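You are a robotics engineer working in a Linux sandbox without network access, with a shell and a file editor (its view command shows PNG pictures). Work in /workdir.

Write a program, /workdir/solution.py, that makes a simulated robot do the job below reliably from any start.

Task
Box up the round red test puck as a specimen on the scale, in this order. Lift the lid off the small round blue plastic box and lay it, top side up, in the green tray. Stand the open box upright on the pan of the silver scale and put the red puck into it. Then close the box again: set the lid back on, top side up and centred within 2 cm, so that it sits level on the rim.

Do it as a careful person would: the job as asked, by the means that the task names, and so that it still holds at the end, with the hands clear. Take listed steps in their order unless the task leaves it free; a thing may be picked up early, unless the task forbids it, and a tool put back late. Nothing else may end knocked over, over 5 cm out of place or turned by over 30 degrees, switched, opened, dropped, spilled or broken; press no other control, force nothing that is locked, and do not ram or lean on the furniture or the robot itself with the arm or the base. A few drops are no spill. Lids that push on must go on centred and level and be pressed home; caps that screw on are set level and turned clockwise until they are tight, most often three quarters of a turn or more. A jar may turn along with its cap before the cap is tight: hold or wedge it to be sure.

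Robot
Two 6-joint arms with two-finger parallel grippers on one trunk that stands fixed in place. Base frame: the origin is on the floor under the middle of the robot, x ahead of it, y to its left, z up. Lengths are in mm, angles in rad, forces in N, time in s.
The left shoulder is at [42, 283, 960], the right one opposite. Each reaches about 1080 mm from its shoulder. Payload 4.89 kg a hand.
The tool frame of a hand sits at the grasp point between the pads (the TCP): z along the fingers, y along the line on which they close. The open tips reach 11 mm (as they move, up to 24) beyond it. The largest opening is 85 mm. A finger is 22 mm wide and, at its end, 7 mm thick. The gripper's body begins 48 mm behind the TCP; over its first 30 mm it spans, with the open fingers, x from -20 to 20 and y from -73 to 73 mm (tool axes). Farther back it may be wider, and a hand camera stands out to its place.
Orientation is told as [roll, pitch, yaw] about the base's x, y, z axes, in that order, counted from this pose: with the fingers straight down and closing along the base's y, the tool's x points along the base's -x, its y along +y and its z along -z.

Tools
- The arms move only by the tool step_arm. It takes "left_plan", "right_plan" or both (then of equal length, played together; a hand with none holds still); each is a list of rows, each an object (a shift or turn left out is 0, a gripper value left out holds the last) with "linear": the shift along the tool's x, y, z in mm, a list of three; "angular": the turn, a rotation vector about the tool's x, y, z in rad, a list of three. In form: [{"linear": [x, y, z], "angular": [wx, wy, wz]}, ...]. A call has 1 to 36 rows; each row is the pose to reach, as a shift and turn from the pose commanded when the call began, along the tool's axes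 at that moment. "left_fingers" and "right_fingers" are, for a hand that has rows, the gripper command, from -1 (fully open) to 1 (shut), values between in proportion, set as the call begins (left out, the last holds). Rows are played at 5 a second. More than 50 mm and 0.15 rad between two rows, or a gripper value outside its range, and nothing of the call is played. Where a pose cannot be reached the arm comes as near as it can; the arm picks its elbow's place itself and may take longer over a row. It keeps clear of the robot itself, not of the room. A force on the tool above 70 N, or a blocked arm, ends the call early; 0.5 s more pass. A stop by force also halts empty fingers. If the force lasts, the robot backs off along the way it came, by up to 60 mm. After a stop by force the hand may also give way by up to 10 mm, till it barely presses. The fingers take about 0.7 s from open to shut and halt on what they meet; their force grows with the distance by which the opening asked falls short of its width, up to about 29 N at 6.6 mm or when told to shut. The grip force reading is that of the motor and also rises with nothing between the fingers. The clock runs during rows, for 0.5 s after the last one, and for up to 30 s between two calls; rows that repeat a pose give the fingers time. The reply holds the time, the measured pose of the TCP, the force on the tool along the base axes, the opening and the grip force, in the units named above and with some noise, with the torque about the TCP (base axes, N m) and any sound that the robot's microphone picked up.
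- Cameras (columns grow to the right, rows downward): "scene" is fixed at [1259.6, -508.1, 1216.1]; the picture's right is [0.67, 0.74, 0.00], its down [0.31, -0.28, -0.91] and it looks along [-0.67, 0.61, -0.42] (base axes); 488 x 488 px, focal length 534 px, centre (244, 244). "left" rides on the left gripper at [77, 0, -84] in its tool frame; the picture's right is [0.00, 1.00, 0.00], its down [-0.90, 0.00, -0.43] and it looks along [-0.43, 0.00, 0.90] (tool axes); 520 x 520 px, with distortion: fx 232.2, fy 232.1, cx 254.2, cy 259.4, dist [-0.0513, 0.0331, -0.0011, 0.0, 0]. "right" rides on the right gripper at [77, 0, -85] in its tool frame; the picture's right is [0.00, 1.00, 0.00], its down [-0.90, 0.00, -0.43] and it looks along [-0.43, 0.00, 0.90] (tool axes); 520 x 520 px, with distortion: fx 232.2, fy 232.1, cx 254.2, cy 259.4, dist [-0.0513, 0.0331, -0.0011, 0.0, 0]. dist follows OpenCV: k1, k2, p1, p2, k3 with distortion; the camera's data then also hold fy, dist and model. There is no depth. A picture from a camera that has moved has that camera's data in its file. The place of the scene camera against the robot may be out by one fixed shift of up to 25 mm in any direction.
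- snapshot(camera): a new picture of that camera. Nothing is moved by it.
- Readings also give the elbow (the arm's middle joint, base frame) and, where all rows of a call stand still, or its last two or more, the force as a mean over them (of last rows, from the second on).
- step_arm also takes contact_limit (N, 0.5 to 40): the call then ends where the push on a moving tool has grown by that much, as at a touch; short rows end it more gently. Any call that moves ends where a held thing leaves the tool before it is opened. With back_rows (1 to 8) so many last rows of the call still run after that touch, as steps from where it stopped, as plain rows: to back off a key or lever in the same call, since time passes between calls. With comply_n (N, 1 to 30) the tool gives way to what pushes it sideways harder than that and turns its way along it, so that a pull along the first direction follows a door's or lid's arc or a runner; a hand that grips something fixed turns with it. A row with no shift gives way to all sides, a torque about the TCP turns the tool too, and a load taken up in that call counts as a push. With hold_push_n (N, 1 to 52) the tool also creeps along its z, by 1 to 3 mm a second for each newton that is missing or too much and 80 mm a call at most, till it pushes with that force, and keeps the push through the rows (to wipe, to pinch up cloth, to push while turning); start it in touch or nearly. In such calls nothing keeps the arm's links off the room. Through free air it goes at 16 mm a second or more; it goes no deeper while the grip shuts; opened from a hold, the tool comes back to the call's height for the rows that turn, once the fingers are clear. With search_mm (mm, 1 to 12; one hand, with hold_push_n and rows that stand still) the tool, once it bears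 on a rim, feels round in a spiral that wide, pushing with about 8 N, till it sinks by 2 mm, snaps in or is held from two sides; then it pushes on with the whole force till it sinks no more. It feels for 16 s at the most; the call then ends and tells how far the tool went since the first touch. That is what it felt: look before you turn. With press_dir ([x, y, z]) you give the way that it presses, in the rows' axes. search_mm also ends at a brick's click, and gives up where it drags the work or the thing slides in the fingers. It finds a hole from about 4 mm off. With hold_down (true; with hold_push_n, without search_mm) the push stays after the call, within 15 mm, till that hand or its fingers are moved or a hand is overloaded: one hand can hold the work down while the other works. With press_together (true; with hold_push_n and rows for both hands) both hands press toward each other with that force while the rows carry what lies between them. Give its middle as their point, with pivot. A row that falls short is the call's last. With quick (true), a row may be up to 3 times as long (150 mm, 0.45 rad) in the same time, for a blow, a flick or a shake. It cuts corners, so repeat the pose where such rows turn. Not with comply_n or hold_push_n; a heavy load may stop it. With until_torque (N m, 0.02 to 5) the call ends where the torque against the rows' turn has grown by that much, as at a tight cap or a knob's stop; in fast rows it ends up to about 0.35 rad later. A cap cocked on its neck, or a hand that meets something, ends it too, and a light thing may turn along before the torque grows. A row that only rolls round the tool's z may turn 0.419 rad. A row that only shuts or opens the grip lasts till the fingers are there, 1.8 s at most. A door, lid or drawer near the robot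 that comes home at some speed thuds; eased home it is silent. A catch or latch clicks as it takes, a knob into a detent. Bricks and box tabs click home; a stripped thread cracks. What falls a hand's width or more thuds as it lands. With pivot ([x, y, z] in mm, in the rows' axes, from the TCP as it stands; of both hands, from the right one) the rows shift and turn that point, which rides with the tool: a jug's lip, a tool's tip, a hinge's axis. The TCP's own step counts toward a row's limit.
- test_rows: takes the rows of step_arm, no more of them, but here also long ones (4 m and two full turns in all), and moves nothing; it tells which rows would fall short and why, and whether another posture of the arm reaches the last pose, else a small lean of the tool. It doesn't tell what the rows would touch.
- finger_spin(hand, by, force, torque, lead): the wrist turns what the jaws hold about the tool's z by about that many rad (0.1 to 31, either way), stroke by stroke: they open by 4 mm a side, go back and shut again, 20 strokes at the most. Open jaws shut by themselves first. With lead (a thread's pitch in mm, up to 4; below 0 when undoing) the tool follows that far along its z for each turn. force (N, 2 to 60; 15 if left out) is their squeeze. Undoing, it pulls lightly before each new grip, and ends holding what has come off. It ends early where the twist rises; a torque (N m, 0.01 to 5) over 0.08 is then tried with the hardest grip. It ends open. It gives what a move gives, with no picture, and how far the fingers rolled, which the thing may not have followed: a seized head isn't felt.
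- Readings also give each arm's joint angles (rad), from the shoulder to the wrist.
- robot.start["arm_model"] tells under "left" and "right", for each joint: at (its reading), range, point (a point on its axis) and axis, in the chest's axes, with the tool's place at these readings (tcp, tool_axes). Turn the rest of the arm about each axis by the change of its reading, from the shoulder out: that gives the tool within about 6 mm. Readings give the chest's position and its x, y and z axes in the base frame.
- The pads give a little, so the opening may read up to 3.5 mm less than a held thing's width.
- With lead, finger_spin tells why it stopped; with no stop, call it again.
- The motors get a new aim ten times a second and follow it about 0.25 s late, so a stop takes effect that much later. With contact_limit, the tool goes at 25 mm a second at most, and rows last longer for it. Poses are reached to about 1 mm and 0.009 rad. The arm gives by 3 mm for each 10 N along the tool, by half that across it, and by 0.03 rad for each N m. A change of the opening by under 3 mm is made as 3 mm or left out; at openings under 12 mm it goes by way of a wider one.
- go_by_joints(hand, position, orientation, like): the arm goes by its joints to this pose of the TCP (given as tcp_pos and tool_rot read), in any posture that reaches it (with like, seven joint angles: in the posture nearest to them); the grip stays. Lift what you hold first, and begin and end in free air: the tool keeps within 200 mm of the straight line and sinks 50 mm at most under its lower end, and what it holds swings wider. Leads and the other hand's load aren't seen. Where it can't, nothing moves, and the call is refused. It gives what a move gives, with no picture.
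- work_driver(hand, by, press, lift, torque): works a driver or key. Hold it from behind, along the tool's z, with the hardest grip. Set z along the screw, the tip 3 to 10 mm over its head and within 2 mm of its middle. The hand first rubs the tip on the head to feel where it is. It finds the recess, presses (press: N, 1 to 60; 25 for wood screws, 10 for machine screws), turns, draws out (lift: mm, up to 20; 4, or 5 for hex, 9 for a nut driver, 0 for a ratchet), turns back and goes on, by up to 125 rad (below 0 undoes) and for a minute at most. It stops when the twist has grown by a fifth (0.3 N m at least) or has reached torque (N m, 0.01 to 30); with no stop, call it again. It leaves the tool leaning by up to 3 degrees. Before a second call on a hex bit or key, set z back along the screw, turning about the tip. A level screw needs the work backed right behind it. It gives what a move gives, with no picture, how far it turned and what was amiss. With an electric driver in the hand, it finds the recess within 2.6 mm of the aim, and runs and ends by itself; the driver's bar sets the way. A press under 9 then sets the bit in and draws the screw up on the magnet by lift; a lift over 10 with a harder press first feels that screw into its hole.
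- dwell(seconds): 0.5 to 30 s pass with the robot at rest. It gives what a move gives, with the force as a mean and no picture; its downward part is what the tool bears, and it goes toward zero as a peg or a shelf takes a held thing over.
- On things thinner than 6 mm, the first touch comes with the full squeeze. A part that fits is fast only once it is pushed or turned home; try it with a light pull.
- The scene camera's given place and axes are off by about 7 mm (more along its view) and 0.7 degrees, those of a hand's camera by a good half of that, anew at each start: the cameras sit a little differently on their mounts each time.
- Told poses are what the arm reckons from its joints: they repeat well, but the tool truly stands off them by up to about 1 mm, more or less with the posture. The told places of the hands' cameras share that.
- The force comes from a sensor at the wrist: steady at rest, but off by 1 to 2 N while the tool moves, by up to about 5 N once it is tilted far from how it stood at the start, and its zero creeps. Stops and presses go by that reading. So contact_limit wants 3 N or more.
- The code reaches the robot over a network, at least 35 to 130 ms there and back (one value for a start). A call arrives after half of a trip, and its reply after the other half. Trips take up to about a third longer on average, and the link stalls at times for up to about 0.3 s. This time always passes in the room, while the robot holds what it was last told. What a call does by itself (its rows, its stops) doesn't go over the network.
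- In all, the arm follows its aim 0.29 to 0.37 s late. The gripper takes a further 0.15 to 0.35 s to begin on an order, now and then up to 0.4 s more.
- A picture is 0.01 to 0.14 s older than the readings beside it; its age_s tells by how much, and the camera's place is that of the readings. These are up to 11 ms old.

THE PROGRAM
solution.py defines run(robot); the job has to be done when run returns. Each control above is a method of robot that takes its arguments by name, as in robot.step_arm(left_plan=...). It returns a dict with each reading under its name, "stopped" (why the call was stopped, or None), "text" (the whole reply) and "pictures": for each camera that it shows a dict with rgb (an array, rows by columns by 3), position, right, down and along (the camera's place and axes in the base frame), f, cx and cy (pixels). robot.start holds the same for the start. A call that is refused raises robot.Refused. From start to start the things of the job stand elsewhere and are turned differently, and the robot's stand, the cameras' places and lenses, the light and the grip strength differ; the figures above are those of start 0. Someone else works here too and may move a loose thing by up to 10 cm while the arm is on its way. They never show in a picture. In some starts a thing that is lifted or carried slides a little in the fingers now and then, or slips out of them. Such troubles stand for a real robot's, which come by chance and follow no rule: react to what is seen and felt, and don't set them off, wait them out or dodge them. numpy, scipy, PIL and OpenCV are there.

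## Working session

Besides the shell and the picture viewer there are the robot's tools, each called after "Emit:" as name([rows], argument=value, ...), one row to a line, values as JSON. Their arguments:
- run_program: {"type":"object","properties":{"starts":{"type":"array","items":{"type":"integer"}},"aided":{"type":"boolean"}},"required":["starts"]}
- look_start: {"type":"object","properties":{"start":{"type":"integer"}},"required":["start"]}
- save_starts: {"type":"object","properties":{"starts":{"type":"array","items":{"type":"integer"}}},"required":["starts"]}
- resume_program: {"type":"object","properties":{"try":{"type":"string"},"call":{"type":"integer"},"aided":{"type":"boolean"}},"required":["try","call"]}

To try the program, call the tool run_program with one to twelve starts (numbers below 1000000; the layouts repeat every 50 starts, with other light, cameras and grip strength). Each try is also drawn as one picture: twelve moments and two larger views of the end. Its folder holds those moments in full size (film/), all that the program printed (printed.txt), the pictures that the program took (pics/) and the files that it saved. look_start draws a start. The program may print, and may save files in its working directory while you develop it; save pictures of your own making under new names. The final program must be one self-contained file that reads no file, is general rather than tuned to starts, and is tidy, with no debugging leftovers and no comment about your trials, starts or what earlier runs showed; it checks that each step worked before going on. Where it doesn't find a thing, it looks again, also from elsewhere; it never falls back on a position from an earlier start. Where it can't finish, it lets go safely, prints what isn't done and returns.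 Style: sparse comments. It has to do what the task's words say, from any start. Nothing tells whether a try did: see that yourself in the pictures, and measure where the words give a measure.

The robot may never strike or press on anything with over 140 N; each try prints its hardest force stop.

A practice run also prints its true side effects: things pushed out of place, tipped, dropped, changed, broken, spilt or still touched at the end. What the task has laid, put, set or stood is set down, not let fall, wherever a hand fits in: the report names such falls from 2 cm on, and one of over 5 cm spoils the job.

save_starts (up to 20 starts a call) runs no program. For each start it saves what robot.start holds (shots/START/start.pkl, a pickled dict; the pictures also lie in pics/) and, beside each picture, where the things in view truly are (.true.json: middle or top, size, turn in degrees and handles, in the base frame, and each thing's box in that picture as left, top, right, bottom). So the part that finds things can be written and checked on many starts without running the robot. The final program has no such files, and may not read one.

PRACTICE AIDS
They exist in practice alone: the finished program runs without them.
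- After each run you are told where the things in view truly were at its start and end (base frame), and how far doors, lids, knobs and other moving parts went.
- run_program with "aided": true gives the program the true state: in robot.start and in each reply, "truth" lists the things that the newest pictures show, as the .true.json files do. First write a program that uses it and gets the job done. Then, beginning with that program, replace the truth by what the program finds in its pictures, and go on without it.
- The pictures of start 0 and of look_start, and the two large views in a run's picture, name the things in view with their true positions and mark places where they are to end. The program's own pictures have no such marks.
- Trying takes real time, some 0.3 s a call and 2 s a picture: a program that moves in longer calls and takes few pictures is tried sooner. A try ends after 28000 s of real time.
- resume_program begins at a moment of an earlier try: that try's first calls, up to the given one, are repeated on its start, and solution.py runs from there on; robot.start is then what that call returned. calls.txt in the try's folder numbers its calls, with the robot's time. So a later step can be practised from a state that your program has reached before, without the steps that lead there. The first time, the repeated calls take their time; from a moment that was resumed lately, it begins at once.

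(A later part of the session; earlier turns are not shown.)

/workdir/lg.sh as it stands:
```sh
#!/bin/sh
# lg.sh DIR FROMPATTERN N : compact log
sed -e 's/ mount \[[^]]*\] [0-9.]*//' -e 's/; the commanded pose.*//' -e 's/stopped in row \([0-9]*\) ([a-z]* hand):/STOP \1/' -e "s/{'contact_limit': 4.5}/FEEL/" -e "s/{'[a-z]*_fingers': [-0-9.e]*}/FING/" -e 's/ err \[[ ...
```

Emit:
run_program(starts=[19,20,21,22,23,24])

```text
start 19: the program ran to its end; ended at 200 s after 119 calls; force stops 0; side effects: none; picture: runs/008_start19/film.png
truly, at the start (base frame, mm): tin lid middle [686.0, -92.0, 795.0], turned -45.0 degrees; parts tray middle [557.0, -34.0, 780.0], turned 110.0 degrees; round tin middle [686.0, -92.0, 775.0], turned -45.0 degrees; parts scale pan top [716.0, 201.0, 778.0], turned -42.0 degrees; test puck middle [789.0, -238.0, 772.0], turned -172.0 degrees; parts scale middle [703.0, 188.0, 769.0], turned -42.0 degrees; phone middle [566.0, 354.0, 764.0], turned -33.0 degrees; parts scale tare button middle [687.0, 87.0, 779.0], slid to -0.0 (shut 0.0, open 2.0); brass insert middle [789.0, -238.0, 781.0], slid to 0.0 (shut 0.0, open 5.0); pad cord middle [816.0, 388.0, 762.0]; charging pad middle [700.0, 502.0, 764.0], turned -45.0 degrees
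truly, at the end (base frame, mm): tin lid middle [711.0, 200.0, 813.0], turned 22.0 degrees; parts tray middle [557.0, -34.0, 780.0], turned 110.0 degrees; round tin middle [712.0, 200.0, 793.0], turned -19.0 degrees; parts scale pan top [716.0, 201.0, 778.0], turned -42.0 degrees; phone middle [566.0, 354.0, 764.0], turned -33.0 degrees; charging pad middle [700.0, 502.0, 764.0], turned -45.0 degrees; parts scale middle [703.0, 188.0, 769.0], turned -42.0 degrees
truly, parts that move: parts scale tare button slides from 0 (shut) to 2 (open) mm: -0 at the start, -0 to -0 on the way, -0 at the end; brass insert slides from 0 (shut) to 5 (open) mm: 0 at the start, 0 to 0 on the way, 0 at the end; green charger prongs turns from 0 (shut) to 90 (open) degrees: 0 at the start, 0 to 0 on the way, 0 at the end; orange charger prongs turns from 0 (shut) to 90 (open) degrees: 0 at the start, 0 to 0 on the way, 0 at the end; outlet switch turns from -12 (shut) to 12 (open) degrees: -12 at the start, -12 to -12 on the way, -12 at the end; left case latch turns from 0 (shut) to 80 (open) degrees: 0 at the start, 0 to 0 on the way, 0 at the end; carrying handle turns from 0 (shut) to 90 (open) degrees: 0 at the start, 0 to 0 on the way, 0 at the end
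Trying again: the fingers met something on the way to the puck.
Done: the puck is boxed up on the scale.

start 20: the program ran to its end; ended at 199 s after 119 calls; force stops 0; side effects: none; picture: runs/008_start20/film.png
truly, at the start (base frame, mm): tin lid middle [792.0, -57.0, 795.0], turned -45.0 degrees; parts tray middle [547.0, 127.0, 780.0], turned 18.0 degrees; round tin middle [792.0, -57.0, 775.0], turned -45.0 degrees; parts scale pan top [822.0, 236.0, 778.0], turned -42.0 degrees; test puck middle [900.0, -80.0, 772.0], turned -104.0 degrees; phone middle [672.0, 389.0, 764.0], turned -33.0 degrees; charging pad middle [806.0, 537.0, 764.0], turned -45.0 degrees; parts scale middle [810.0, 223.0, 769.0], turned -42.0 degrees; pad cord middle [922.0, 423.0, 762.0]; parts scale tare button middle [793.0, 122.0, 779.0], slid to -0.0 (shut 0.0, open 2.0)
truly, at the end (base frame, mm): tin lid middle [823.0, 239.0, 813.0], turned 78.0 degrees; parts tray middle [548.0, 127.0, 780.0], turned 18.0 degrees; round tin middle [823.0, 239.0, 793.0], turned -24.0 degrees; parts scale pan top [822.0, 236.0, 778.0], turned -42.0 degrees; phone middle [672.0, 389.0, 764.0], turned -33.0 degrees
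truly, parts that move: parts scale tare button slides from 0 (shut) to 2 (open) mm: -0 at the start, -0 to -0 on the way, -0 at the end; brass insert slides from 0 (shut) to 5 (open) mm: 0 at the start, 0 to 0 on the way, 0 at the end; green charger prongs turns from 0 (shut) to 90 (open) degrees: 0 at the start, 0 to 0 on the way, 0 at the end; orange charger prongs turns from 0 (shut) to 90 (open) degrees: 0 at the start, 0 to 0 on the way, 0 at the end; outlet switch turns from -12 (shut) to 12 (open) degrees: -12 at the start, -12 to -12 on the way, -12 at the end; left case latch turns from 0 (shut) to 80 (open) degrees: 0 at the start, 0 to 0 on the way, 0 at the end
Trying again: the lid slipped out of the fingers.
Done: the puck is boxed up on the scale.

start 21: the program ran to its end; ended at 322 s after 198 calls; force stops 0; side effects: none; picture: runs/008_start21/film.png
truly, at the start (base frame, mm): tin lid middle [792.0, -57.0, 795.0], turned -45.0 degrees; parts tray middle [592.0, -2.0, 780.0], turned 93.0 degrees; round tin middle [792.0, -57.0, 775.0], turned -45.0 degrees; parts scale pan top [822.0, 236.0, 778.0], turned -42.0 degrees; test puck middle [787.0, -271.0, 772.0], turned 68.0 degrees; parts scale tare button middle [793.0, 122.0, 779.0], slid to -0.0 (shut 0.0, open 2.0); parts scale middle [810.0, 223.0, 769.0], turned -42.0 degrees; brass insert middle [787.0, -271.0, 781.0], slid to 0.0 (shut 0.0, open 5.0); phone middle [672.0, 389.0, 764.0], turned -33.0 degrees
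truly, at the end (base frame, mm): tin lid middle [822.0, 236.0, 813.0], turned -30.0 degrees; parts tray middle [592.0, -2.0, 780.0], turned 93.0 degrees; round tin middle [823.0, 235.0, 793.0], turned -24.0 degrees; parts scale pan top [822.0, 236.0, 778.0], turned -42.0 degrees; phone middle [672.0, 389.0, 764.0], turned -33.0 degrees
truly, parts that move: parts scale tare button slides from 0 (shut) to 2 (open) mm: -0 at the start, -0 to -0 on the way, -0 at the end; brass insert slides from 0 (shut) to 5 (open) mm: 0 at the start, 0 to 0 on the way, 0 at the end; green charger prongs turns from 0 (shut) to 90 (open) degrees: 0 at the start, 0 to 0 on the way, 0 at the end; orange charger prongs turns from 0 (shut) to 90 (open) degrees: 0 at the start, 0 to 0 on the way, 0 at the end; outlet switch turns from -12 (shut) to 12 (open) degrees: -12 at the start, -12 to -12 on the way, -12 at the end; left case latch turns from 0 (shut) to 80 (open) degrees: 0 at the start, 0 to 0 on the way, 0 at the end
Trying again: the puck slipped out of the fingers.
Trying again: the right arm didn't get there (out of reach).
Trying again: the puck slipped out of the fingers.
Done: the puck is boxed up on the scale.

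start 22: the program ran to its end; ended at 191 s after 141 calls; force stops 0; side effects: none; picture: runs/008_start22/film.png
truly, at the start (base frame, mm): tin lid middle [721.0, -56.0, 795.0], turned -45.0 degrees; parts tray middle [441.0, 9.0, 780.0], turned -129.0 degrees; round tin middle [721.0, -56.0, 775.0], turned -45.0 degrees; parts scale pan top [751.0, 236.0, 778.0], turned -42.0 degrees; test puck middle [1020.0, -57.0, 772.0], turned 17.0 degrees; parts scale middle [739.0, 223.0, 769.0], turned -42.0 degrees; parts scale tare button middle [722.0, 122.0, 779.0], slid to -0.0 (shut 0.0, open 2.0); phone middle [601.0, 389.0, 764.0], turned -33.0 degrees; pad cord middle [851.0, 423.0, 762.0]; charging pad middle [735.0, 538.0, 764.0], turned -45.0 degrees; usb charger middle [965.0, 152.0, 775.0], turned -25.0 degrees; usb meter middle [905.0, 26.0, 765.0], turned 155.0 degrees; usb plug middle [974.0, 369.0, 764.0], turned 174.0 degrees
truly, at the end (base frame, mm): tin lid middle [440.0, 9.0, 769.0], turned -92.0 degrees; parts tray middle [441.0, 9.0, 780.0], turned -129.0 degrees; round tin middle [750.0, 239.0, 793.0], turned -22.0 degrees; parts scale pan top [751.0, 236.0, 778.0], turned -42.0 degrees; test puck middle [1020.0, -57.0, 772.0], turned 17.0 degrees; phone middle [601.0, 389.0, 764.0], turned -33.0 degrees; charging pad middle [735.0, 538.0, 764.0], turned -45.0 degrees
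truly, parts that move: parts scale tare button slides from 0 (shut) to 2 (open) mm: -0 at the start, -0 to -0 on the way, -0 at the end; left case latch turns from 0 (shut) to 80 (open) degrees: 0 at the start, 0 to 0 on the way, 0 at the end; brass insert slides from 0 (shut) to 5 (open) mm: 0 at the start, 0 to 0 on the way, 0 at the end; green charger prongs turns from 0 (shut) to 90 (open) degrees: 0 at the start, 0 to 0 on the way, 0 at the end; orange charger prongs turns from 0 (shut) to 90 (open) degrees: 0 at the start, 0 to 0 on the way, 0 at the end; carrying handle turns from 0 (shut) to 90 (open) degrees: 0 at the start, 0 to 0 on the way, 0 at the end
Trying again: row 1 steps farther than a row can; nothing moved.
Trying again: row 1 steps farther than a row can; nothing moved.
Trying again: row 1 steps farther than a row can; nothing moved.
Trying again: row 1 steps farther than a row can; nothing moved.
Trying again: row 1 steps farther than a row can; nothing moved.
Trying again: row 1 steps farther than a row can; nothing moved.
Trying again: row 1 steps farther than a row can; nothing moved.
Trying again: row 1 steps farther than a row can; nothing moved.
Trying again: row 1 steps farther than a row can; nothing moved.
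Trying again: row 1 steps farther than a row can; nothing moved.
Trying again: row 1 steps farther than a row can; nothing moved.
Trying again: row 1 steps farther than a row can; nothing moved.
Trying again: row 1 steps farther than a row can; nothing moved.
Trying again: row 1 steps farther than a row can; nothing moved.
Trying again: row 1 steps farther than a row can; nothing moved.
Trying again: row 1 steps farther than a row can; nothing moved.
Trying again: row 1 steps farther than a row can; nothing moved.
Trying again: row 1 steps farther than a row can; nothing moved.
Trying again: row 1 steps farther than a row can; nothing moved.
Trying again: row 1 steps farther than a row can; nothing moved.
Trying again: row 1 steps farther than a row can; nothing moved.
Trying again: row 1 steps farther than a row can; nothing moved.
Not done: puck in the box, lid on the box.

start 23: the program ran to its end; ended at 174 s after 102 calls; force stops 0; side effects: none; picture: runs/008_start23/film.png
truly, at the start (base frame, mm): tin lid middle [792.0, -57.0, 795.0], turned -45.0 degrees; parts tray middle [450.0, 115.0, 780.0], turned 93.0 degrees; round tin middle [792.0, -57.0, 775.0], turned -45.0 degrees; parts scale pan top [822.0, 236.0, 778.0], turned -42.0 degrees; test puck middle [837.0, -300.0, 772.0], turned 36.0 degrees; parts scale tare button middle [793.0, 122.0, 779.0], slid to -0.0 (shut 0.0, open 2.0); parts scale middle [810.0, 223.0, 769.0], turned -42.0 degrees; phone middle [672.0, 389.0, 764.0], turned -33.0 degrees; brass insert middle [837.0, -300.0, 781.0], slid to 0.0 (shut 0.0, open 5.0); pad cord middle [922.0, 423.0, 762.0]; charging pad middle [806.0, 537.0, 764.0], turned -45.0 degrees
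truly, at the end (base frame, mm): tin lid middle [821.0, 239.0, 813.0], turned -144.0 degrees; parts tray middle [450.0, 115.0, 780.0], turned 93.0 degrees; round tin middle [820.0, 237.0, 793.0], turned -18.0 degrees; parts scale pan top [822.0, 236.0, 778.0], turned -42.0 degrees; phone middle [672.0, 389.0, 764.0], turned -33.0 degrees
truly, parts that move: parts scale tare button slides from 0 (shut) to 2 (open) mm: -0 at the start, -0 to -0 on the way, -0 at the end; brass insert slides from 0 (shut) to 5 (open) mm: 0 at the start, 0 to 0 on the way, 0 at the end; left case latch turns from 0 (shut) to 80 (open) degrees: 0 at the start, 0 to 0 on the way, 0 at the end; green charger prongs turns from 0 (shut) to 90 (open) degrees: 0 at the start, 0 to 0 on the way, 0 at the end; orange charger prongs turns from 0 (shut) to 90 (open) degrees: 0 at the start, 0 to 0 on the way, 0 at the end; outlet switch turns from -12 (shut) to 12 (open) degrees: -12 at the start, -12 to -12 on the way, -12 at the end; carrying handle turns from 0 (shut) to 90 (open) degrees: 0 at the start, 0 to 0 on the way, 0 at the end
Done: the puck is boxed up on the scale.

start 24: the program ran to its end; ended at 264 s after 158 calls; force stops 0; side effects: none; picture: runs/008_start24/film.png
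truly, at the start (base frame, mm): tin lid middle [686.0, -92.0, 795.0], turned -45.0 degrees; parts tray middle [389.0, 37.0, 780.0], turned -10.0 degrees; round tin middle [686.0, -92.0, 775.0], turned -45.0 degrees; parts scale pan top [716.0, 201.0, 778.0], turned -42.0 degrees; test puck middle [712.0, -224.0, 772.0], turned 87.0 degrees; brass insert middle [712.0, -224.0, 781.0], slid to 0.0 (shut 0.0, open 5.0); phone middle [566.0, 354.0, 764.0], turned -33.0 degrees; parts scale middle [704.0, 187.0, 769.0], turned -42.0 degrees; parts scale tare button middle [687.0, 87.0, 779.0], slid to -0.0 (shut 0.0, open 2.0)
truly, at the end (base frame, mm): tin lid middle [712.0, 202.0, 813.0], turned -145.0 degrees; parts tray middle [390.0, 36.0, 780.0], turned -10.0 degrees; round tin middle [712.0, 201.0, 793.0], turned -18.0 degrees; parts scale pan top [716.0, 201.0, 778.0], turned -42.0 degrees; phone middle [566.0, 354.0, 764.0], turned -33.0 degrees; charging pad middle [700.0, 502.0, 764.0], turned -45.0 degrees
truly, parts that move: brass insert slides from 0 (shut) to 5 (open) mm: 0 at the start, 0 to 0 on the way, 0 at the end; parts scale tare button slides from 0 (shut) to 2 (open) mm: -0 at the start, -0 to -0 on the way, -0 at the end; left case latch turns from 0 (shut) to 80 (open) degrees: 0 at the start, 0 to 0 on the way, 0 at the end; green charger prongs turns from 0 (shut) to 90 (open) degrees: 0 at the start, 0 to 0 on the way, 0 at the end; orange charger prongs turns from 0 (shut) to 90 (open) degrees: 0 at the start, 0 to 0 on the way, 0 at the end
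Trying again: the box isn't between the fingers.
Trying again: the box slipped out of the fingers.
Trying again: the puck slipped out of the fingers.
Done: the puck is boxed up on the scale.
```

```bash
cd /workdir; ./lg.sh 008_start22 "transfer puck" 45; echo ======; ./lg.sh 008_start19 "transfer puck" 45; tail -25 runs/008_start22/calls.txt | cut -c1-250 | head -8
```

```text
>> transfer puck in the box
 route right twist -2.79 lean -0.63 on the table clear 9.0 pan [0.8 0.9 0. ]
 l t88.7 -> [ 459. 419.7 1067.6] yaw 0.34 lean 0.01 gap 84.8 F [0.9, -0.7, -0.5] 
 r t92.9 -> [958.6 -77.3 949.2] yaw 0.22 lean 0.30 gap 85.2 F [1.1, 0.2, 0.2] 
 look 20 right 
 seen puck [1022.2 -57. 760. ] tilt 0.00 s 0.97
 route right twist -2.51 lean -0.63 on the table clear 9.0 pan [0.8 0.9 0. ]
>> pick right puck 
 r t95.0 -> [958.9 -78.3 948.8] yaw 0.12 lean 0.27 gap 85.2 F [0.0, 1.5, -0.4] 
>> transfer puck in the box
 route right twist -2.51 lean -0.63 on the table clear 9.0 pan [0.8 0.9 0. ]
 r t97.2 -> [958. -71.5 950.3] yaw 0.23 lean 0.30 gap 85.2 F [1.1, 0.7, -0.2] 
 look 21 right 
 seen puck [1022. -57.3 760. ] tilt 0.00 s 0.97
 route right twist -2.51 lean -0.63 on the table clear 9.0 pan [0.8 0.9 0. ]
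>> pick right puck 
 r t99.2 -> [958.4 -72.4 949.9] yaw 0.15 lean 0.28 gap 85.2 F [0.9, 1.8, 0.2] 
>> transfer puck in the box
 route right twist -2.51 lean -0.63 on the table clear 9.0 pan [0.8 0.9 0. ]
 r t101.4 -> [958.3 -72.2 949.6] yaw 0.23 lean 0.30 gap 85.2 F [1.4, 1.2, -0.4] 
 look 22 right 
 seen puck [1022.1 -57.6 760. ] tilt 0.00 s 0.97
 route right twist -2.51 lean -0.63 on the table clear 9.0 pan [0.8 0.9 0. ]
>> pick right puck 
 r t103.5 -> [958.7 -72.9 949.3] yaw 0.15 lean 0.27 gap 85.2 F [0.8, 2.1, -0.6] 
>> transfer puck in the box
 route right twist -2.51 lean -0.63 on the table clear 9.0 pan [0.8 0.9 0. ]
 r t105.7 -> [958.2 -72. 949.6] yaw 0.23 lean 0.30 gap 85.2 F [0.0, 0.9, 0.3] 
 look 23 right 
 seen puck [1022.2 -57.2 760. ] tilt 0.00 s 0.98
 route right twist -2.51 lean -0.63 on the table clear 9.0 pan [0.8 0.9 0. ]
>> pick right puck 
 r t107.9 -> [958.5 -72.2 949. ] yaw 0.13 lean 0.27 gap 85.2 F [0.7, 1.9, 0.1] 
>> transfer puck in the box
 route right twist -2.51 lean -0.63 on the table clear 9.0 pan [0.8 0.9 0. ]
 r t110.1 -> [958.8 -72.2 950.6] yaw 0.23 lean 0.30 gap 85.2 F [1.2, 0.7, -0.3] 
 look 24 right 
 seen puck [1022.2 -57.4 760. ] tilt 0.00 s 0.96
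 route right twist -2.51 lean -0.63 on the table clear 9.0 pan [0.8 0.9 0. ]
>> pick right puck 
 r t112.2 -> [958.8 -73. 950.2] yaw 0.15 lean 0.27 gap 85.2 F [1.6, 1.2, -0.2] 
>> transfer puck in the box
 route right twist -2.51 lean -0.63 on the table clear 9.0 pan [0.8 0.9 0. ]
 r t114.4 -> [958.5 -72.4 949.7] yaw 0.23 lean 0.30 gap 85.2 F [1.3, 1.2, -0.6] 
 look 25 right 
======
>> transfer puck in the box
 route right twist 0.00 lean 0.14 in the box clear 55.0 pan [1.3 1.4 0. ]
 l t90.5 -> [ 460.4 419.7 1069.8] yaw 0.34 lean 0.00 gap 84.7 F [1.2, -0.1, 0.3] 
 r t93.8 -> [ 794.3 -234.7 949.9] yaw 0.07 lean -0.01 gap 85.2 F [0.1, -0.9, -0.2] 
 look 20 right 
 seen puck [ 789.5 -238.6 761.1] tilt 0.00 s 0.94
 route right twist 0.00 lean 0.07 in the box clear 55.0 pan [1.3 1.4 0. ]
>> pick right puck 
 r t96.9 -> [ 789.4 -239. 852.3] yaw 0.07 lean 0.07 gap 85.2 F [0.8, 0.0, -0.6] 
 look 21 right 
 fit pick puck [ 789.5 -238.3 761.1] tilt 0.00 s 1.00
 r t98.8 -> [ 789.4 -239.1 852.4] yaw 0.07 lean 0.07 gap 72.0 F [0.6, 0.0, -0.3] FING 
 r t100.4 -> [ 787.9 -239. 832.6] yaw 0.07 lean 0.07 gap 72.0 F [1.1, -0.1, -0.1] 
 r t102.7 -> [ 788.7 -238.4 801.3] yaw 0.07 lean 0.07 gap 72.0 F [1.0, -0.8, 1.1] FEEL STOP 9 touch
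!! pick the fingers met something on the way to the puck
!! transfer the fingers met something on the way to the puck
 r t104.1 -> [ 788.7 -238.4 801.3] yaw 0.07 lean 0.07 gap 78.0 F [0.8, -0.5, -0.2] FING 
 r t105.7 -> [ 788.3 -238.4 845.2] yaw 0.07 lean 0.07 gap 78.0 F [0.3, 0.0, -0.5] 
 r t107.1 -> [ 788.3 -238.4 845.3] yaw 0.07 lean 0.07 gap 85.2 F [0.6, -0.1, -0.7] FING 
>> transfer puck in the box
 r t108.8 -> [ 789.5 -238.3 952. ] yaw 0.07 lean -0.00 gap 85.2 F [0.5, 0.2, -0.7] 
 look 22 right 
 seen puck [ 778.4 -186.4 761.1] tilt 0.00 s 0.89
>> examine right puck
 r t112.2 -> [ 778.5 -186.4 890.5] yaw -1.06 lean -0.00 gap 85.2 F [0.3, -0.6, 0.1] 
 look 23 right 
 r t117.5 -> [ 778.6 -186.6 891.4] yaw 1.33 lean 0.00 gap 85.2 F [0.7, -0.6, -0.6] 
 look 24 right 
 r t120.8 -> [ 778.5 -186.7 891.3] yaw 0.14 lean 0.00 gap 85.2 F [0.1, -0.5, -0.2] 
 look 25 right 
 tumbled puck [ 778.4 -185.7 762. ] tilt 0.06 s 0.95 [-0.02 -0.05 1. ]
 fit examine puck [ 778.3 -186.2 761.1] tilt 0.00 s 0.95
 examined puck [ 778.3 -186.2 761.1] tilt 0.00 s 0.00 axis [0. 0. 1.] 
 route right twist 0.00 lean 0.07 in the box clear 55.0 pan [1.3 1.4 0. ]
>> pick right puck 
 r t123.8 -> [ 777.1 -186.4 852. ] yaw 0.14 lean 0.07 gap 85.2 F [0.5, -0.5, 0.1] 
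 look 26 right 
 fit pick puck [ 778.5 -186.5 761.1] tilt 0.00 s 0.99
 r t125.3 -> [ 777.1 -186.4 852. ] yaw 0.14 lean 0.07 gap 72.0 F [0.6, -0.4, 0.3] FING 
 r t126.9 -> [ 777.2 -186.3 832.7] yaw 0.14 lean 0.07 gap 72.0 F [0.5, -0.1, 0.4] 
 r t129.5 -> [ 777.5 -186.4 794.3] yaw 0.14 lean 0.08 gap 72.0 F [1.0, 0.1, 0.2] FEEL 
 look 27 right 
 fit pick puck [ 779.1 -185.9 761.1] tilt 0.00 s 1.00
 r t131.9 -> [ 777.5 -186.5 794.5] yaw 0.14 lean 0.07 gap 48.7 F [0.3, -0.2, 0.1] FING 
 r t134.0 -> [ 777.7 -186.7 851.7] yaw 0.14 lean 0.07 gap 48.7 F [0.1, 0.1, -1.5] 
95 154.6 s step_arm
96 154.7 s snapshot
97 156.7 s step_arm
98 158.8 s step_arm
99 158.9 s snapshot
100 160.9 s step_arm
101 163.1 s step_arm
102 163.2 s snapshot
```

```bash
cd /workdir; ./lg.sh 008_start21 "transfer puck" 150 | cut -c1-150
```

```text
>> transfer puck in the box
 route left twist 0.00 lean 0.42 in the box clear 55.0 pan [1.4 1.6 0. ]
 l t84.2 -> [ 755.4 -243.7 947.6] yaw -0.62 lean 0.29 gap 85.3 F [0.6, 1.3, -0.2] 
 look 20 left 
 seen puck [ 788.3 -272.4 759.4] tilt 0.00 s 0.93
 route left twist 0.00 lean 0.42 in the box clear 55.0 pan [1.4 1.6 0. ]
>> pick left puck 
 l t87.5 -> [ 782.6 -268.4 853.2] yaw -0.63 lean 0.42 gap 85.3 F [1.0, 0.5, 0.3] 
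 look 21 left 
 fit pick puck [ 788.5 -272. 759.4] tilt 0.00 s 0.99
 l t89.0 -> [ 782.7 -268.3 853.1] yaw -0.63 lean 0.42 gap 72.5 F [1.1, 0.6, 0.1] FING 
 l t90.5 -> [ 782.3 -268.1 831.7] yaw -0.63 lean 0.42 gap 72.5 F [0.9, 0.6, 0.6] 
 l t93.0 -> [ 783.2 -267.7 793.4] yaw -0.63 lean 0.42 gap 72.5 F [1.2, 0.5, 0.5] FEEL 
 look 22 left 
 fit pick puck [ 788.6 -271.9 759.4] tilt 0.00 s 0.96
 l t95.0 -> [ 783.3 -267.6 793.5] yaw -0.63 lean 0.42 gap 48.3 F [1.1, 0.5, 0.4] FING 
 l t97.1 -> [ 782.9 -268.1 851.7] yaw -0.63 lean 0.42 gap 48.3 F [1.4, 1.0, -1.1] 
 look 23 left grip [ 7.7 0. 33.9] lean 0.421 s 0.96
>> put left in the box
 l t100.0 -> [819.8 -29.2 851.1] yaw -0.36 lean 0.43 gap 22.9 F [1.4, 0.5, 0.0] STOP 12 the held thing left the tool
!! put the puck slipped out of the fingers
!! transfer the puck slipped out of the fingers
 l t103.0 -> [819.9 -29.1 851.4] yaw -0.36 lean 0.43 gap 85.3 F [1.7, 0.0, 0.1] FING 
>> transfer puck in the box
 l t104.9 -> [819.6 -28.4 949.5] yaw -0.38 lean 0.00 gap 85.3 F [0.3, 0.8, -1.0] 
 look 24 left 
 seen puck None
 glimpsed puck [850.8 -80.2 782.4] tilt 1.57 s 0.00
>> examine left puck
 l t108.5 -> [819.1 -66.6 888.7] yaw -1.62 lean -0.00 gap 85.3 F [0.0, 0.4, -0.3] 
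 look 25 left 
 l t113.9 -> [818.8 -65.8 889.5] yaw 0.78 lean 0.00 gap 85.3 F [-0.2, 0.0, -0.3] 
 look 26 left 
 l t117.2 -> [819. -65.5 889.6] yaw -0.42 lean 0.00 gap 85.3 F [-0.4, -0.1, -0.5] 
 look 27 left 
 tumbled puck [853.8 -55.1 785.6] tilt 1.62 s 0.98 [-0.29 -0.96 -0.05]
 fit examine puck [855.3 -66.9 759.4] tilt 0.00 s 0.25
 examined puck [853.8 -55.1 785.6] tilt 1.62 s 0.98 axis [-0.29 -0.96 -0.05] unsure
 route right twist -2.12 lean -0.84 on the table clear 52.1 pan [1.4 1.6 0. ]
 l t119.7 -> [804.7 -59.5 949.3] yaw -0.42 lean 0.01 gap 85.3 F [0.3, 0.6, -1.3] 
 l t123.8 -> [ 460.4 419.4 1072.1] yaw 0.34 lean -0.01 gap 85.3 F [-0.2, 0.5, -0.5] 
 r t127.7 -> [853.7 -54.7 947.9] yaw 0.27 lean -0.00 gap 85.3 F [0.2, 0.1, 0.3] 
 look 28 right 
 seen puck None
 glimpsed puck [845.9 -75.7 782.4] tilt 1.57 s 0.00
>> examine right puck
 r t131.4 -> [846.6 -75.9 889.6] yaw -0.94 lean -0.00 gap 85.3 F [0.4, -0.2, 0.7] 
 look 29 right 
 r t136.6 -> [845.8 -75.7 889.5] yaw 1.46 lean 0.00 gap 85.3 F [0.4, 0.2, 0.3] 
 look 30 right 
 r t140.0 -> [845.4 -75.7 889.2] yaw 0.25 lean 0.00 gap 85.3 F [0.5, 0.0, 0.3] 
 look 31 right 
 tumbled puck [853.7 -55.1 785.2] tilt 1.61 s 0.91 [-0.28 -0.96 -0.04]
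 fit examine puck [854.9 -65. 759.4] tilt 0.00 s 0.32
 examined puck [853.7 -55.1 785.2] tilt 1.61 s 0.91 axis [-0.28 -0.96 -0.04] unsure
 route right twist 1.02 lean 0.49 on the table clear 66.2 pan [1.4 1.6 0. ]
>> pick right puck 
 r t144.1 -> [849.3 -72. 889.7] yaw 1.28 lean 0.49 gap 85.3 F [1.5, 0.5, 1.3] 
 r t145.6 -> [848.9 -71.3 853.5] yaw 1.28 lean 0.49 gap 85.3 F [1.3, 0.4, 1.4] 
 look 32 right 
 fit pick puck [853.9 -55.5 785.2] tilt 1.61 s 1.00
 r t147.0 -> [848.9 -71.2 853.7] yaw 1.29 lean 0.49 gap 72.0 F [1.5, 0.9, 1.6] FING 
 r t148.5 -> [849.3 -72. 831.5] yaw 1.28 lean 0.49 gap 72.0 F [1.4, 0.4, 1.4] 
 r t151.0 -> [849.1 -72.2 796.5] yaw 1.28 lean 0.49 gap 72.0 F [1.5, 0.4, 1.4] FEEL 
 look 33 right 
 fit pick puck [854.1 -55.1 785.2] tilt 1.61 s 1.00
 r t153.3 -> [849. -72.2 796.8] yaw 1.28 lean 0.49 gap 49.6 F [1.8, 0.2, 1.2] FING 
 r t155.4 -> [848.8 -71.7 854.5] yaw 1.28 lean 0.49 gap 49.6 F [1.7, 0.8, 0.1] 
 look 34 right grip [-10.3 0. 18.6] lean -1.117 s 1.00
>> set_aside right 
>> put right on the table
 r t158.9 -> [859.9 -89.7 849.6] yaw 0.02 lean -0.18 gap 49.6 F [-0.3, -0.1, -0.7] 
 r t160.1 -> [858.4 -91.9 847.9] yaw -0.09 lean -0.23 gap 49.6 F [0.0, 0.1, -1.0] 
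!! put the right arm didn't get there (out of reach)
!! set_aside the right arm didn't get there (out of reach)
!! transfer the right arm didn't get there (out of reach)
>> set_aside right 
>> put right on the table
 r t162.4 -> [856.5 -94.7 848. ] yaw -0.12 lean -0.24 gap 49.6 F [0.0, 0.2, -1.0] 
!! put the right arm didn't get there (out of reach)
!! set_aside the right arm didn't get there (out of reach)
 r t165.4 -> [856.3 -94.6 800.7] yaw -0.12 lean -0.24 gap 49.6 F [0.1, 0.5, 0.7] FEEL STOP 12 touch
 r t166.9 -> [856.3 -94.6 800.7] yaw -0.12 lean -0.24 gap 72.5 F [-0.4, 0.2, 0.3] FING 
 r t168.8 -> [847.2 -96.1 845.6] yaw -0.12 lean -0.24 gap 72.5 F [-0.1, 0.0, -0.6] 
 r t170.1 -> [847.3 -96.1 845.6] yaw -0.12 lean -0.24 gap 85.3 F [-0.2, 0.0, -0.6] FING 
>> transfer puck in the box
 r t172.0 -> [861.3 -95.6 950.3] yaw 0.22 lean -0.00 gap 85.3 F [0.3, 0.3, 0.1] 
 look 35 right 
 seen puck [873. -97.4 759.4] tilt 0.00 s 0.96
>> examine right puck
 r t175.2 -> [873.6 -97.5 889.1] yaw -0.98 lean -0.00 gap 85.3 F [0.1, 0.4, 0.2] 
 look 36 right 
 r t180.5 -> [873.1 -97.5 888.8] yaw 1.43 lean 0.00 gap 85.3 F [0.2, 0.3, 0.4] 
 look 37 right 
 r t183.9 -> [873. -97.7 889.8] yaw 0.22 lean -0.00 gap 85.3 F [0.4, 0.3, 0.4] 
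 look 38 right 
 tumbled puck [872.8 -97.4 760.6] tilt 0.04 s 0.96 [-0.03 -0.03 1. ]
 fit examine puck [872.7 -97.7 759.4] tilt 0.00 s 0.96
 examined puck [872.7 -97.7 759.4] tilt 0.00 s 0.00 axis [0. 0. 1.] 
 route left twist -0.14 lean 0.21 in the box clear 55.0 pan [1.4 1.6 0. ]
 r t187.2 -> [873. -97.5 948.7] yaw 0.22 lean -0.00 gap 85.3 F [0.2, 0.0, -0.2] 
 r t190.9 -> [ 460.3 -420.9 1069.5] yaw -0.34 lean -0.00 gap 85.3 F [0.2, 0.4, 0.1] 
 l t195.4 -> [872.1 -97.8 949. ] yaw -0.43 lean 0.30 gap 85.3 F [1.0, 0.8, 0.0] 
 look 39 left 
 seen puck [873.2 -98.2 759.4] tilt 0.00 s 0.93
 route left twist 0.00 lean 0.28 in the box clear 55.0 pan [1.4 1.6 0. ]
>> pick left puck 
 l t197.4 -> [869.9 -96.3 851. ] yaw -0.43 lean 0.29 gap 85.3 F [1.2, 0.6, 0.4] 
 look 40 left 
 fit pick puck [873.2 -98.2 759.4] tilt 0.00 s 0.99
 l t198.8 -> [869.9 -96.4 851.1] yaw -0.43 lean 0.29 gap 72.5 F [1.6, 0.6, 0.6] FING 
 l t200.3 -> [868.9 -96.2 831.9] yaw -0.42 lean 0.28 gap 72.5 F [0.6, 0.6, -0.1] 
 l t202.8 -> [869.1 -96.2 793.7] yaw -0.42 lean 0.28 gap 72.5 F [1.2, 0.4, 0.1] FEEL 
 look 41 left 
 fit pick puck [874. -98.1 759.4] tilt 0.00 s 0.97
 l t204.8 -> [869.1 -96.2 794. ] yaw -0.43 lean 0.28 gap 48.1 F [1.0, 0.9, 0.1] FING 
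 l t206.7 -> [869.1 -96.2 851.6] yaw -0.43 lean 0.28 gap 36.8 F [1.3, 0.7, -0.5] STOP 7 the held thing left the tool
!! pick the puck slipped out of the fingers
!! transfer the puck slipped out of the fingers
 l t209.7 -> [869.1 -96.2 851.6] yaw -0.43 lean 0.28 gap 85.3 F [1.5, 0.6, -0.6] FING 
>> transfer puck in the box
 l t211.5 -> [800.7 -64.8 950.2] yaw -0.43 lean 0.00 gap 85.3 F [0.2, 0.8, -0.9] 
 look 42 left 
 seen puck [873.3 -99.8 759.4] tilt 0.00 s 0.90
>> examine left puck
 l t215.0 -> [814.1 -73. 888.5] yaw -1.63 lean 0.00 gap 85.3 F [0.5, 0.3, -0.2] 
 look 43 left 
 l t220.2 -> [814.1 -73.2 890.1] yaw 0.77 lean 0.01 gap 85.3 F [0.2, 0.4, -0.7] 
 look 44 left 
 l t223.4 -> [814.6 -72.6 888.8] yaw -0.43 lean 0.00 gap 85.3 F [0.6, 0.5, -0.5] 
 look 45 left 
 tumbled puck [873.8 -98.7 760.5] tilt 0.13 s 0.90 [-0.13 0.02 0.99]
 fit examine puck [873.2 -98.8 759.4] tilt 0.00 s 0.84
 examined puck [873.8 -98.7 760.5] tilt 0.13 s 0.90 axis [-0.13 0.02 0.99] unsure
 route left twist 0.31 lean 0.28 on the table clear 9.5 pan [1.4 1.6 0. ]
>> pick left puck 
 l t226.3 -> [868.3 -98. 842.6] yaw -0.12 lean 0.28 gap 85.3 F [0.4, 0.5, 0.3] 
 look 46 left 
 fit pick puck [873.6 -97.8 760.5] tilt 0.13 s 0.97
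 l t227.7 -> [868.5 -97.8 842.6] yaw -0.12 lean 0.28 gap 72.0 F [0.3, 0.7, 0.3] FING 
 l t229.2 -> [868.1 -97.1 831.1] yaw -0.12 lean 0.28 gap 72.0 F [1.1, 1.3, 0.3] 
 l t232.1 -> [868.2 -97. 785.2] yaw -0.12 lean 0.28 gap 72.0 F [0.3, 0.6, -0.1] FEEL 
 look 47 left 
 fit pick puck [874.7 -97.2 760.5] tilt 0.13 s 0.66
 l t234.3 -> [868.2 -97. 785.4] yaw -0.12 lean 0.28 gap 48.7 F [0.8, 0.7, 0.1] FING 
 l t236.6 -> [868.6 -97.3 845.2] yaw -0.12 lean 0.28 gap 48.7 F [0.9, 0.8, -1.0] 
 look 48 left grip [ 1.6 0. 25.9] lean 0.254 s 0.97
>> set_aside left 
>> put left on the table
 l t238.8 -> [870.8 -53.9 842.7] yaw -0.38 lean 0.25 gap 48.7 F [0.5, 0.6, -0.5] 
```

```bash
cd /workdir; ./lg.sh 008_start24 "transfer box" 150 | grep -v "^ [lr] t.*FING\|^ look [0-9]* [a-z]* $" | cut -c1-130 | head -90; echo; grep -h "grip \[" runs/008_start2[0-4]/log.txt | awk '{print $NF}' | sort -n | head -8 | tr '\n' ' '; grep -h "fit pick\|fit line_up\|fit check\|fit sight" runs/008_*/log.txt | awk '{print $2,$3,$NF}' | sort -k3 -n | head -14
```

```text
>> transfer box on the pan
 l t56.8 -> [701. 189.1 950.1] yaw -0.15 lean 0.00 gap 85.2 F [0.2, 0.0, 0.0] 
 seen scale [701.3 188.2 760.3] tilt 0.00 s 0.84
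 route left twist -0.42 lean 0.00 on the pan clear 40.0 pan [0.6 0.7 0. ]
 l t60.3 -> [686.1 -92.7 949. ] yaw -0.52 lean -0.01 gap 85.2 F [0.4, 0.2, -0.4] 
 seen box [685.7 -92.7 760.3] tilt 0.00 s 0.97
 route left twist 0.00 lean 0.00 on the pan clear 40.0 pan [0.6 0.7 0. ]
>> pick left box 
 l t62.5 -> [686.1 -93.3 844. ] yaw -0.52 lean 0.00 gap 85.2 F [-0.3, -0.3, -0.1] 
 fit pick box [685.9 -92.5 760.3] tilt 0.00 s 0.97
 l t64.2 -> [685.6 -92.1 832.3] yaw -0.52 lean -0.00 gap 85.2 F [0.1, 0.3, 0.2] 
 l t67.1 -> [686.2 -92.7 786.2] yaw -0.52 lean 0.00 gap 85.2 F [0.3, -0.1, 0.0] FEEL 
 fit pick box [685.9 -92.5 760.3] tilt 0.00 s 0.00
!! pick the box isn't between the fingers
!! transfer the box isn't between the fingers
 l t69.0 -> [686. -92.5 845.3] yaw -0.52 lean -0.00 gap 85.2 F [0.3, -0.1, -0.4] 
>> transfer box on the pan
 l t70.5 -> [686. -92.5 890.8] yaw -0.52 lean -0.00 gap 85.2 F [0.2, 0.1, -0.4] 
 l t73.0 -> [700.7 188.5 950.7] yaw -0.15 lean 0.00 gap 85.2 F [0.4, -0.2, -0.3] 
 seen scale [701.3 188.2 760.3] tilt 0.00 s 0.85
 l t75.9 -> [685.9 -92.7 949.7] yaw -0.52 lean 0.00 gap 85.2 F [0.2, -0.3, -0.1] 
 seen box [ 699.1 -160.5 760.3] tilt 0.00 s 0.92
>> examine left box
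 l t79.4 -> [ 698.8 -160.9 891. ] yaw -1.78 lean 0.00 gap 85.2 F [-0.1, 0.2, -0.2] 
 l t84.7 -> [ 699.3 -160.3 889.7] yaw 0.62 lean -0.01 gap 85.2 F [0.0, -0.3, 0.0] 
 l t88.2 -> [ 699.6 -160.6 890.8] yaw -0.59 lean 0.00 gap 85.2 F [0.2, -0.3, 0.0] 
 tumbled box [ 699. -160.9 761.5] tilt 0.02 s 0.91 [0.02 0.01 1. ]
 fit examine box [ 699.6 -160.9 760.3] tilt 0.00 s 0.91
 examined box [ 699.6 -160.9 760.3] tilt 0.00 s 0.00 axis [0. 0. 1.] 
 route left twist 0.00 lean 0.00 on the pan clear 8.8 pan [1. 1.1 0. ]
>> pick left box 
 l t91.0 -> [ 699.4 -160.6 844.6] yaw -0.58 lean 0.00 gap 85.2 F [0.3, -0.2, 0.4] 
 fit pick box [ 699.7 -160.8 760.3] tilt 0.00 s 0.99
 l t92.8 -> [ 699.3 -160.4 831.7] yaw -0.58 lean 0.00 gap 85.2 F [0.7, 0.0, 0.0] 
 l t95.7 -> [ 699.9 -161. 785.8] yaw -0.58 lean 0.00 gap 85.2 F [0.4, -0.4, 0.0] FEEL 
 fit pick box [ 700. -161. 760.3] tilt 0.00 s 0.93
 l t100.2 -> [ 699.8 -161.2 844.3] yaw -0.58 lean 0.00 gap 62.8 F [0.5, -0.2, -0.7] 
 look 24 left grip [-0. 0. 25.7] lean -0.000 s 0.93
>> put left on the pan
 l t103.0 -> [706. 8.5 844.8] yaw -0.37 lean 0.00 gap 3.6 F [0.3, -0.3, -0.1] STOP 9 the held thing left the tool
!! put the box slipped out of the fingers
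!! transfer the box slipped out of the fingers
>> transfer box on the pan
 l t107.6 -> [706. 8.4 889.9] yaw -0.37 lean 0.01 gap 85.2 F [-0.1, -0.1, -0.7] 
 l t109.7 -> [701. 188.2 950.7] yaw -0.15 lean 0.00 gap 85.2 F [0.5, -0.1, -0.3] 
 seen scale [701.3 188.2 760.3] tilt 0.00 s 0.84
 l t112.2 -> [706.1 8.5 949.6] yaw -0.39 lean -0.00 gap 85.2 F [0.2, 0.1, -0.1] 
 seen box [705.7 -48.2 760.3] tilt 0.00 s 0.95
>> examine left box
 l t115.7 -> [705.5 -48.2 890.1] yaw -1.66 lean -0.00 gap 85.2 F [0.4, 0.1, 0.2] 
 l t121.2 -> [705.7 -48.1 890.3] yaw 0.74 lean 0.00 gap 85.2 F [0.3, 0.2, 0.1] 
 l t124.7 -> [705.8 -48.1 890.4] yaw -0.46 lean 0.00 gap 85.2 F [0.3, 0.2, -0.1] 
 tumbled box [705.7 -48.2 760.8] tilt 0.02 s 0.93 [0.02 0.01 1. ]
 fit examine box [706.1 -48.1 760.3] tilt 0.00 s 0.93
 examined box [706.1 -48.1 760.3] tilt 0.00 s 0.00 axis [0. 0. 1.] 
 route left twist 0.00 lean 0.00 on the pan clear 40.0 pan [1.3 1.5 0. ]
>> pick left box 
 l t127.4 -> [706.3 -48. 844.5] yaw -0.46 lean -0.00 gap 85.2 F [0.2, 0.3, -0.1] 
 fit pick box [706.3 -48.5 760.3] tilt 0.00 s 0.98
 l t129.1 -> [706.3 -47.9 832.2] yaw -0.46 lean -0.00 gap 85.2 F [-0.4, -0.5, 0.2] 
 l t132.0 -> [706.3 -48.7 786.1] yaw -0.45 lean 0.00 gap 85.2 F [0.3, -0.1, 0.1] FEEL 
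 fit pick box [707. -48.5 760.3] tilt 0.00 s 0.93
 l t136.6 -> [706.4 -49.2 843.6] yaw -0.46 lean -0.00 gap 62.8 F [0.2, -0.2, -0.8] 
 look 32 left grip [-0.4 0. 25.9] lean 0.002 s 0.93
>> put left on the pan
 l t140.1 -> [712.7 202.3 844.3] yaw -0.12 lean -0.00 gap 62.8 F [0.2, -0.6, -0.6] 
 look 33 left grip [-0.4 0. 25.9] lean 0.002 s 0.93
 sight on the pan [701.3 188.2 760.3] tilt 0.00 s 0.84
 l t141.4 -> [713.4 201.5 844.6] yaw -0.13 lean 0.01 gap 62.8 F [-0.1, 0.1, -0.5] 
 l t143.9 -> [712.8 201.6 809.5] yaw -0.12 lean 0.00 gap 62.8 F [0.3, 0.1, -0.1] FEEL 
 l t146.0 -> [712.6 201.5 804.4] yaw -0.12 lean 0.01 gap 62.8 F [0.6, -0.6, 1.2] FEEL STOP 7 touch
 l t149.3 -> [712.3 201.4 848.9] yaw -0.12 lean 0.00 gap 84.8 F [0.3, -0.3, -0.9] 
>> check left box on the pan
 l t151.0 -> [713. 201.1 950.7] yaw -0.13 lean 0.01 gap 84.8 F [0.3, 0.1, -0.7] 
 seen box [712. 201.3 778.3] tilt 0.00 s 0.98
 seen scale [701.3 188.2 760.3] tilt 0.00 s 0.86
>> transfer puck in the box
 route left twist 0.00 lean 0.07 in the box clear 55.0 pan [1.7 1.9 0. ]
 l t155.8 -> [ 688.9 -206.4 949. ] yaw -0.63 lean -0.01 gap 84.8 F [0.2, 0.0, -0.2] 
 seen puck [ 712.1 -224.5 760.3] tilt 0.00 s 0.87
 route left twist 0.00 lean 0.07 in the box clear 55.0 pan [1.7 1.9 0. ]
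>> pick left puck 
 l t157.9 -> [ 711. -223.4 851.4] yaw -0.63 lean 0.07 gap 84.8 F [0.2, 0.0, 0.3] 
 fit pick puck [ 712.5 -224.8 760.3] tilt 0.00 s 0.96
 l t161.1 -> [ 711.5 -224.8 832.1] yaw -0.63 lean 0.07 gap 72.0 F [0.8, -0.5, -0.1] 
 l t163.6 -> [ 711.5 -223.6 793.2] yaw -0.64 lean 0.07 gap 72.0 F [0.3, -0.2, -0.1] FEEL 
 fit pick puck [ 713.1 -225.3 760.3] tilt 0.00 s 0.99
 l t168.1 -> [ 712.1 -223.3 851.6] yaw -0.64 lean 0.07 gap 48.8 F [0.4, 0.2, -1.1] 
 look 38 left grip [ 0.1 0. 33.3] lean 0.071 s 0.99
>> put left in the box

0.74 0.74 0.74 0.87 0.87 0.88 0.88 0.89 pick box 0.00
check_closed box 0.14
check_closed box 0.50
check_closed box 0.53
line_up box 0.56
check_closed box 0.61
line_up box 0.61
line_up box 0.64
pick lid 0.64
pick puck 0.66
pick lid 0.70
pick lid 0.74
pick lid 0.77
pick lid 0.84
```

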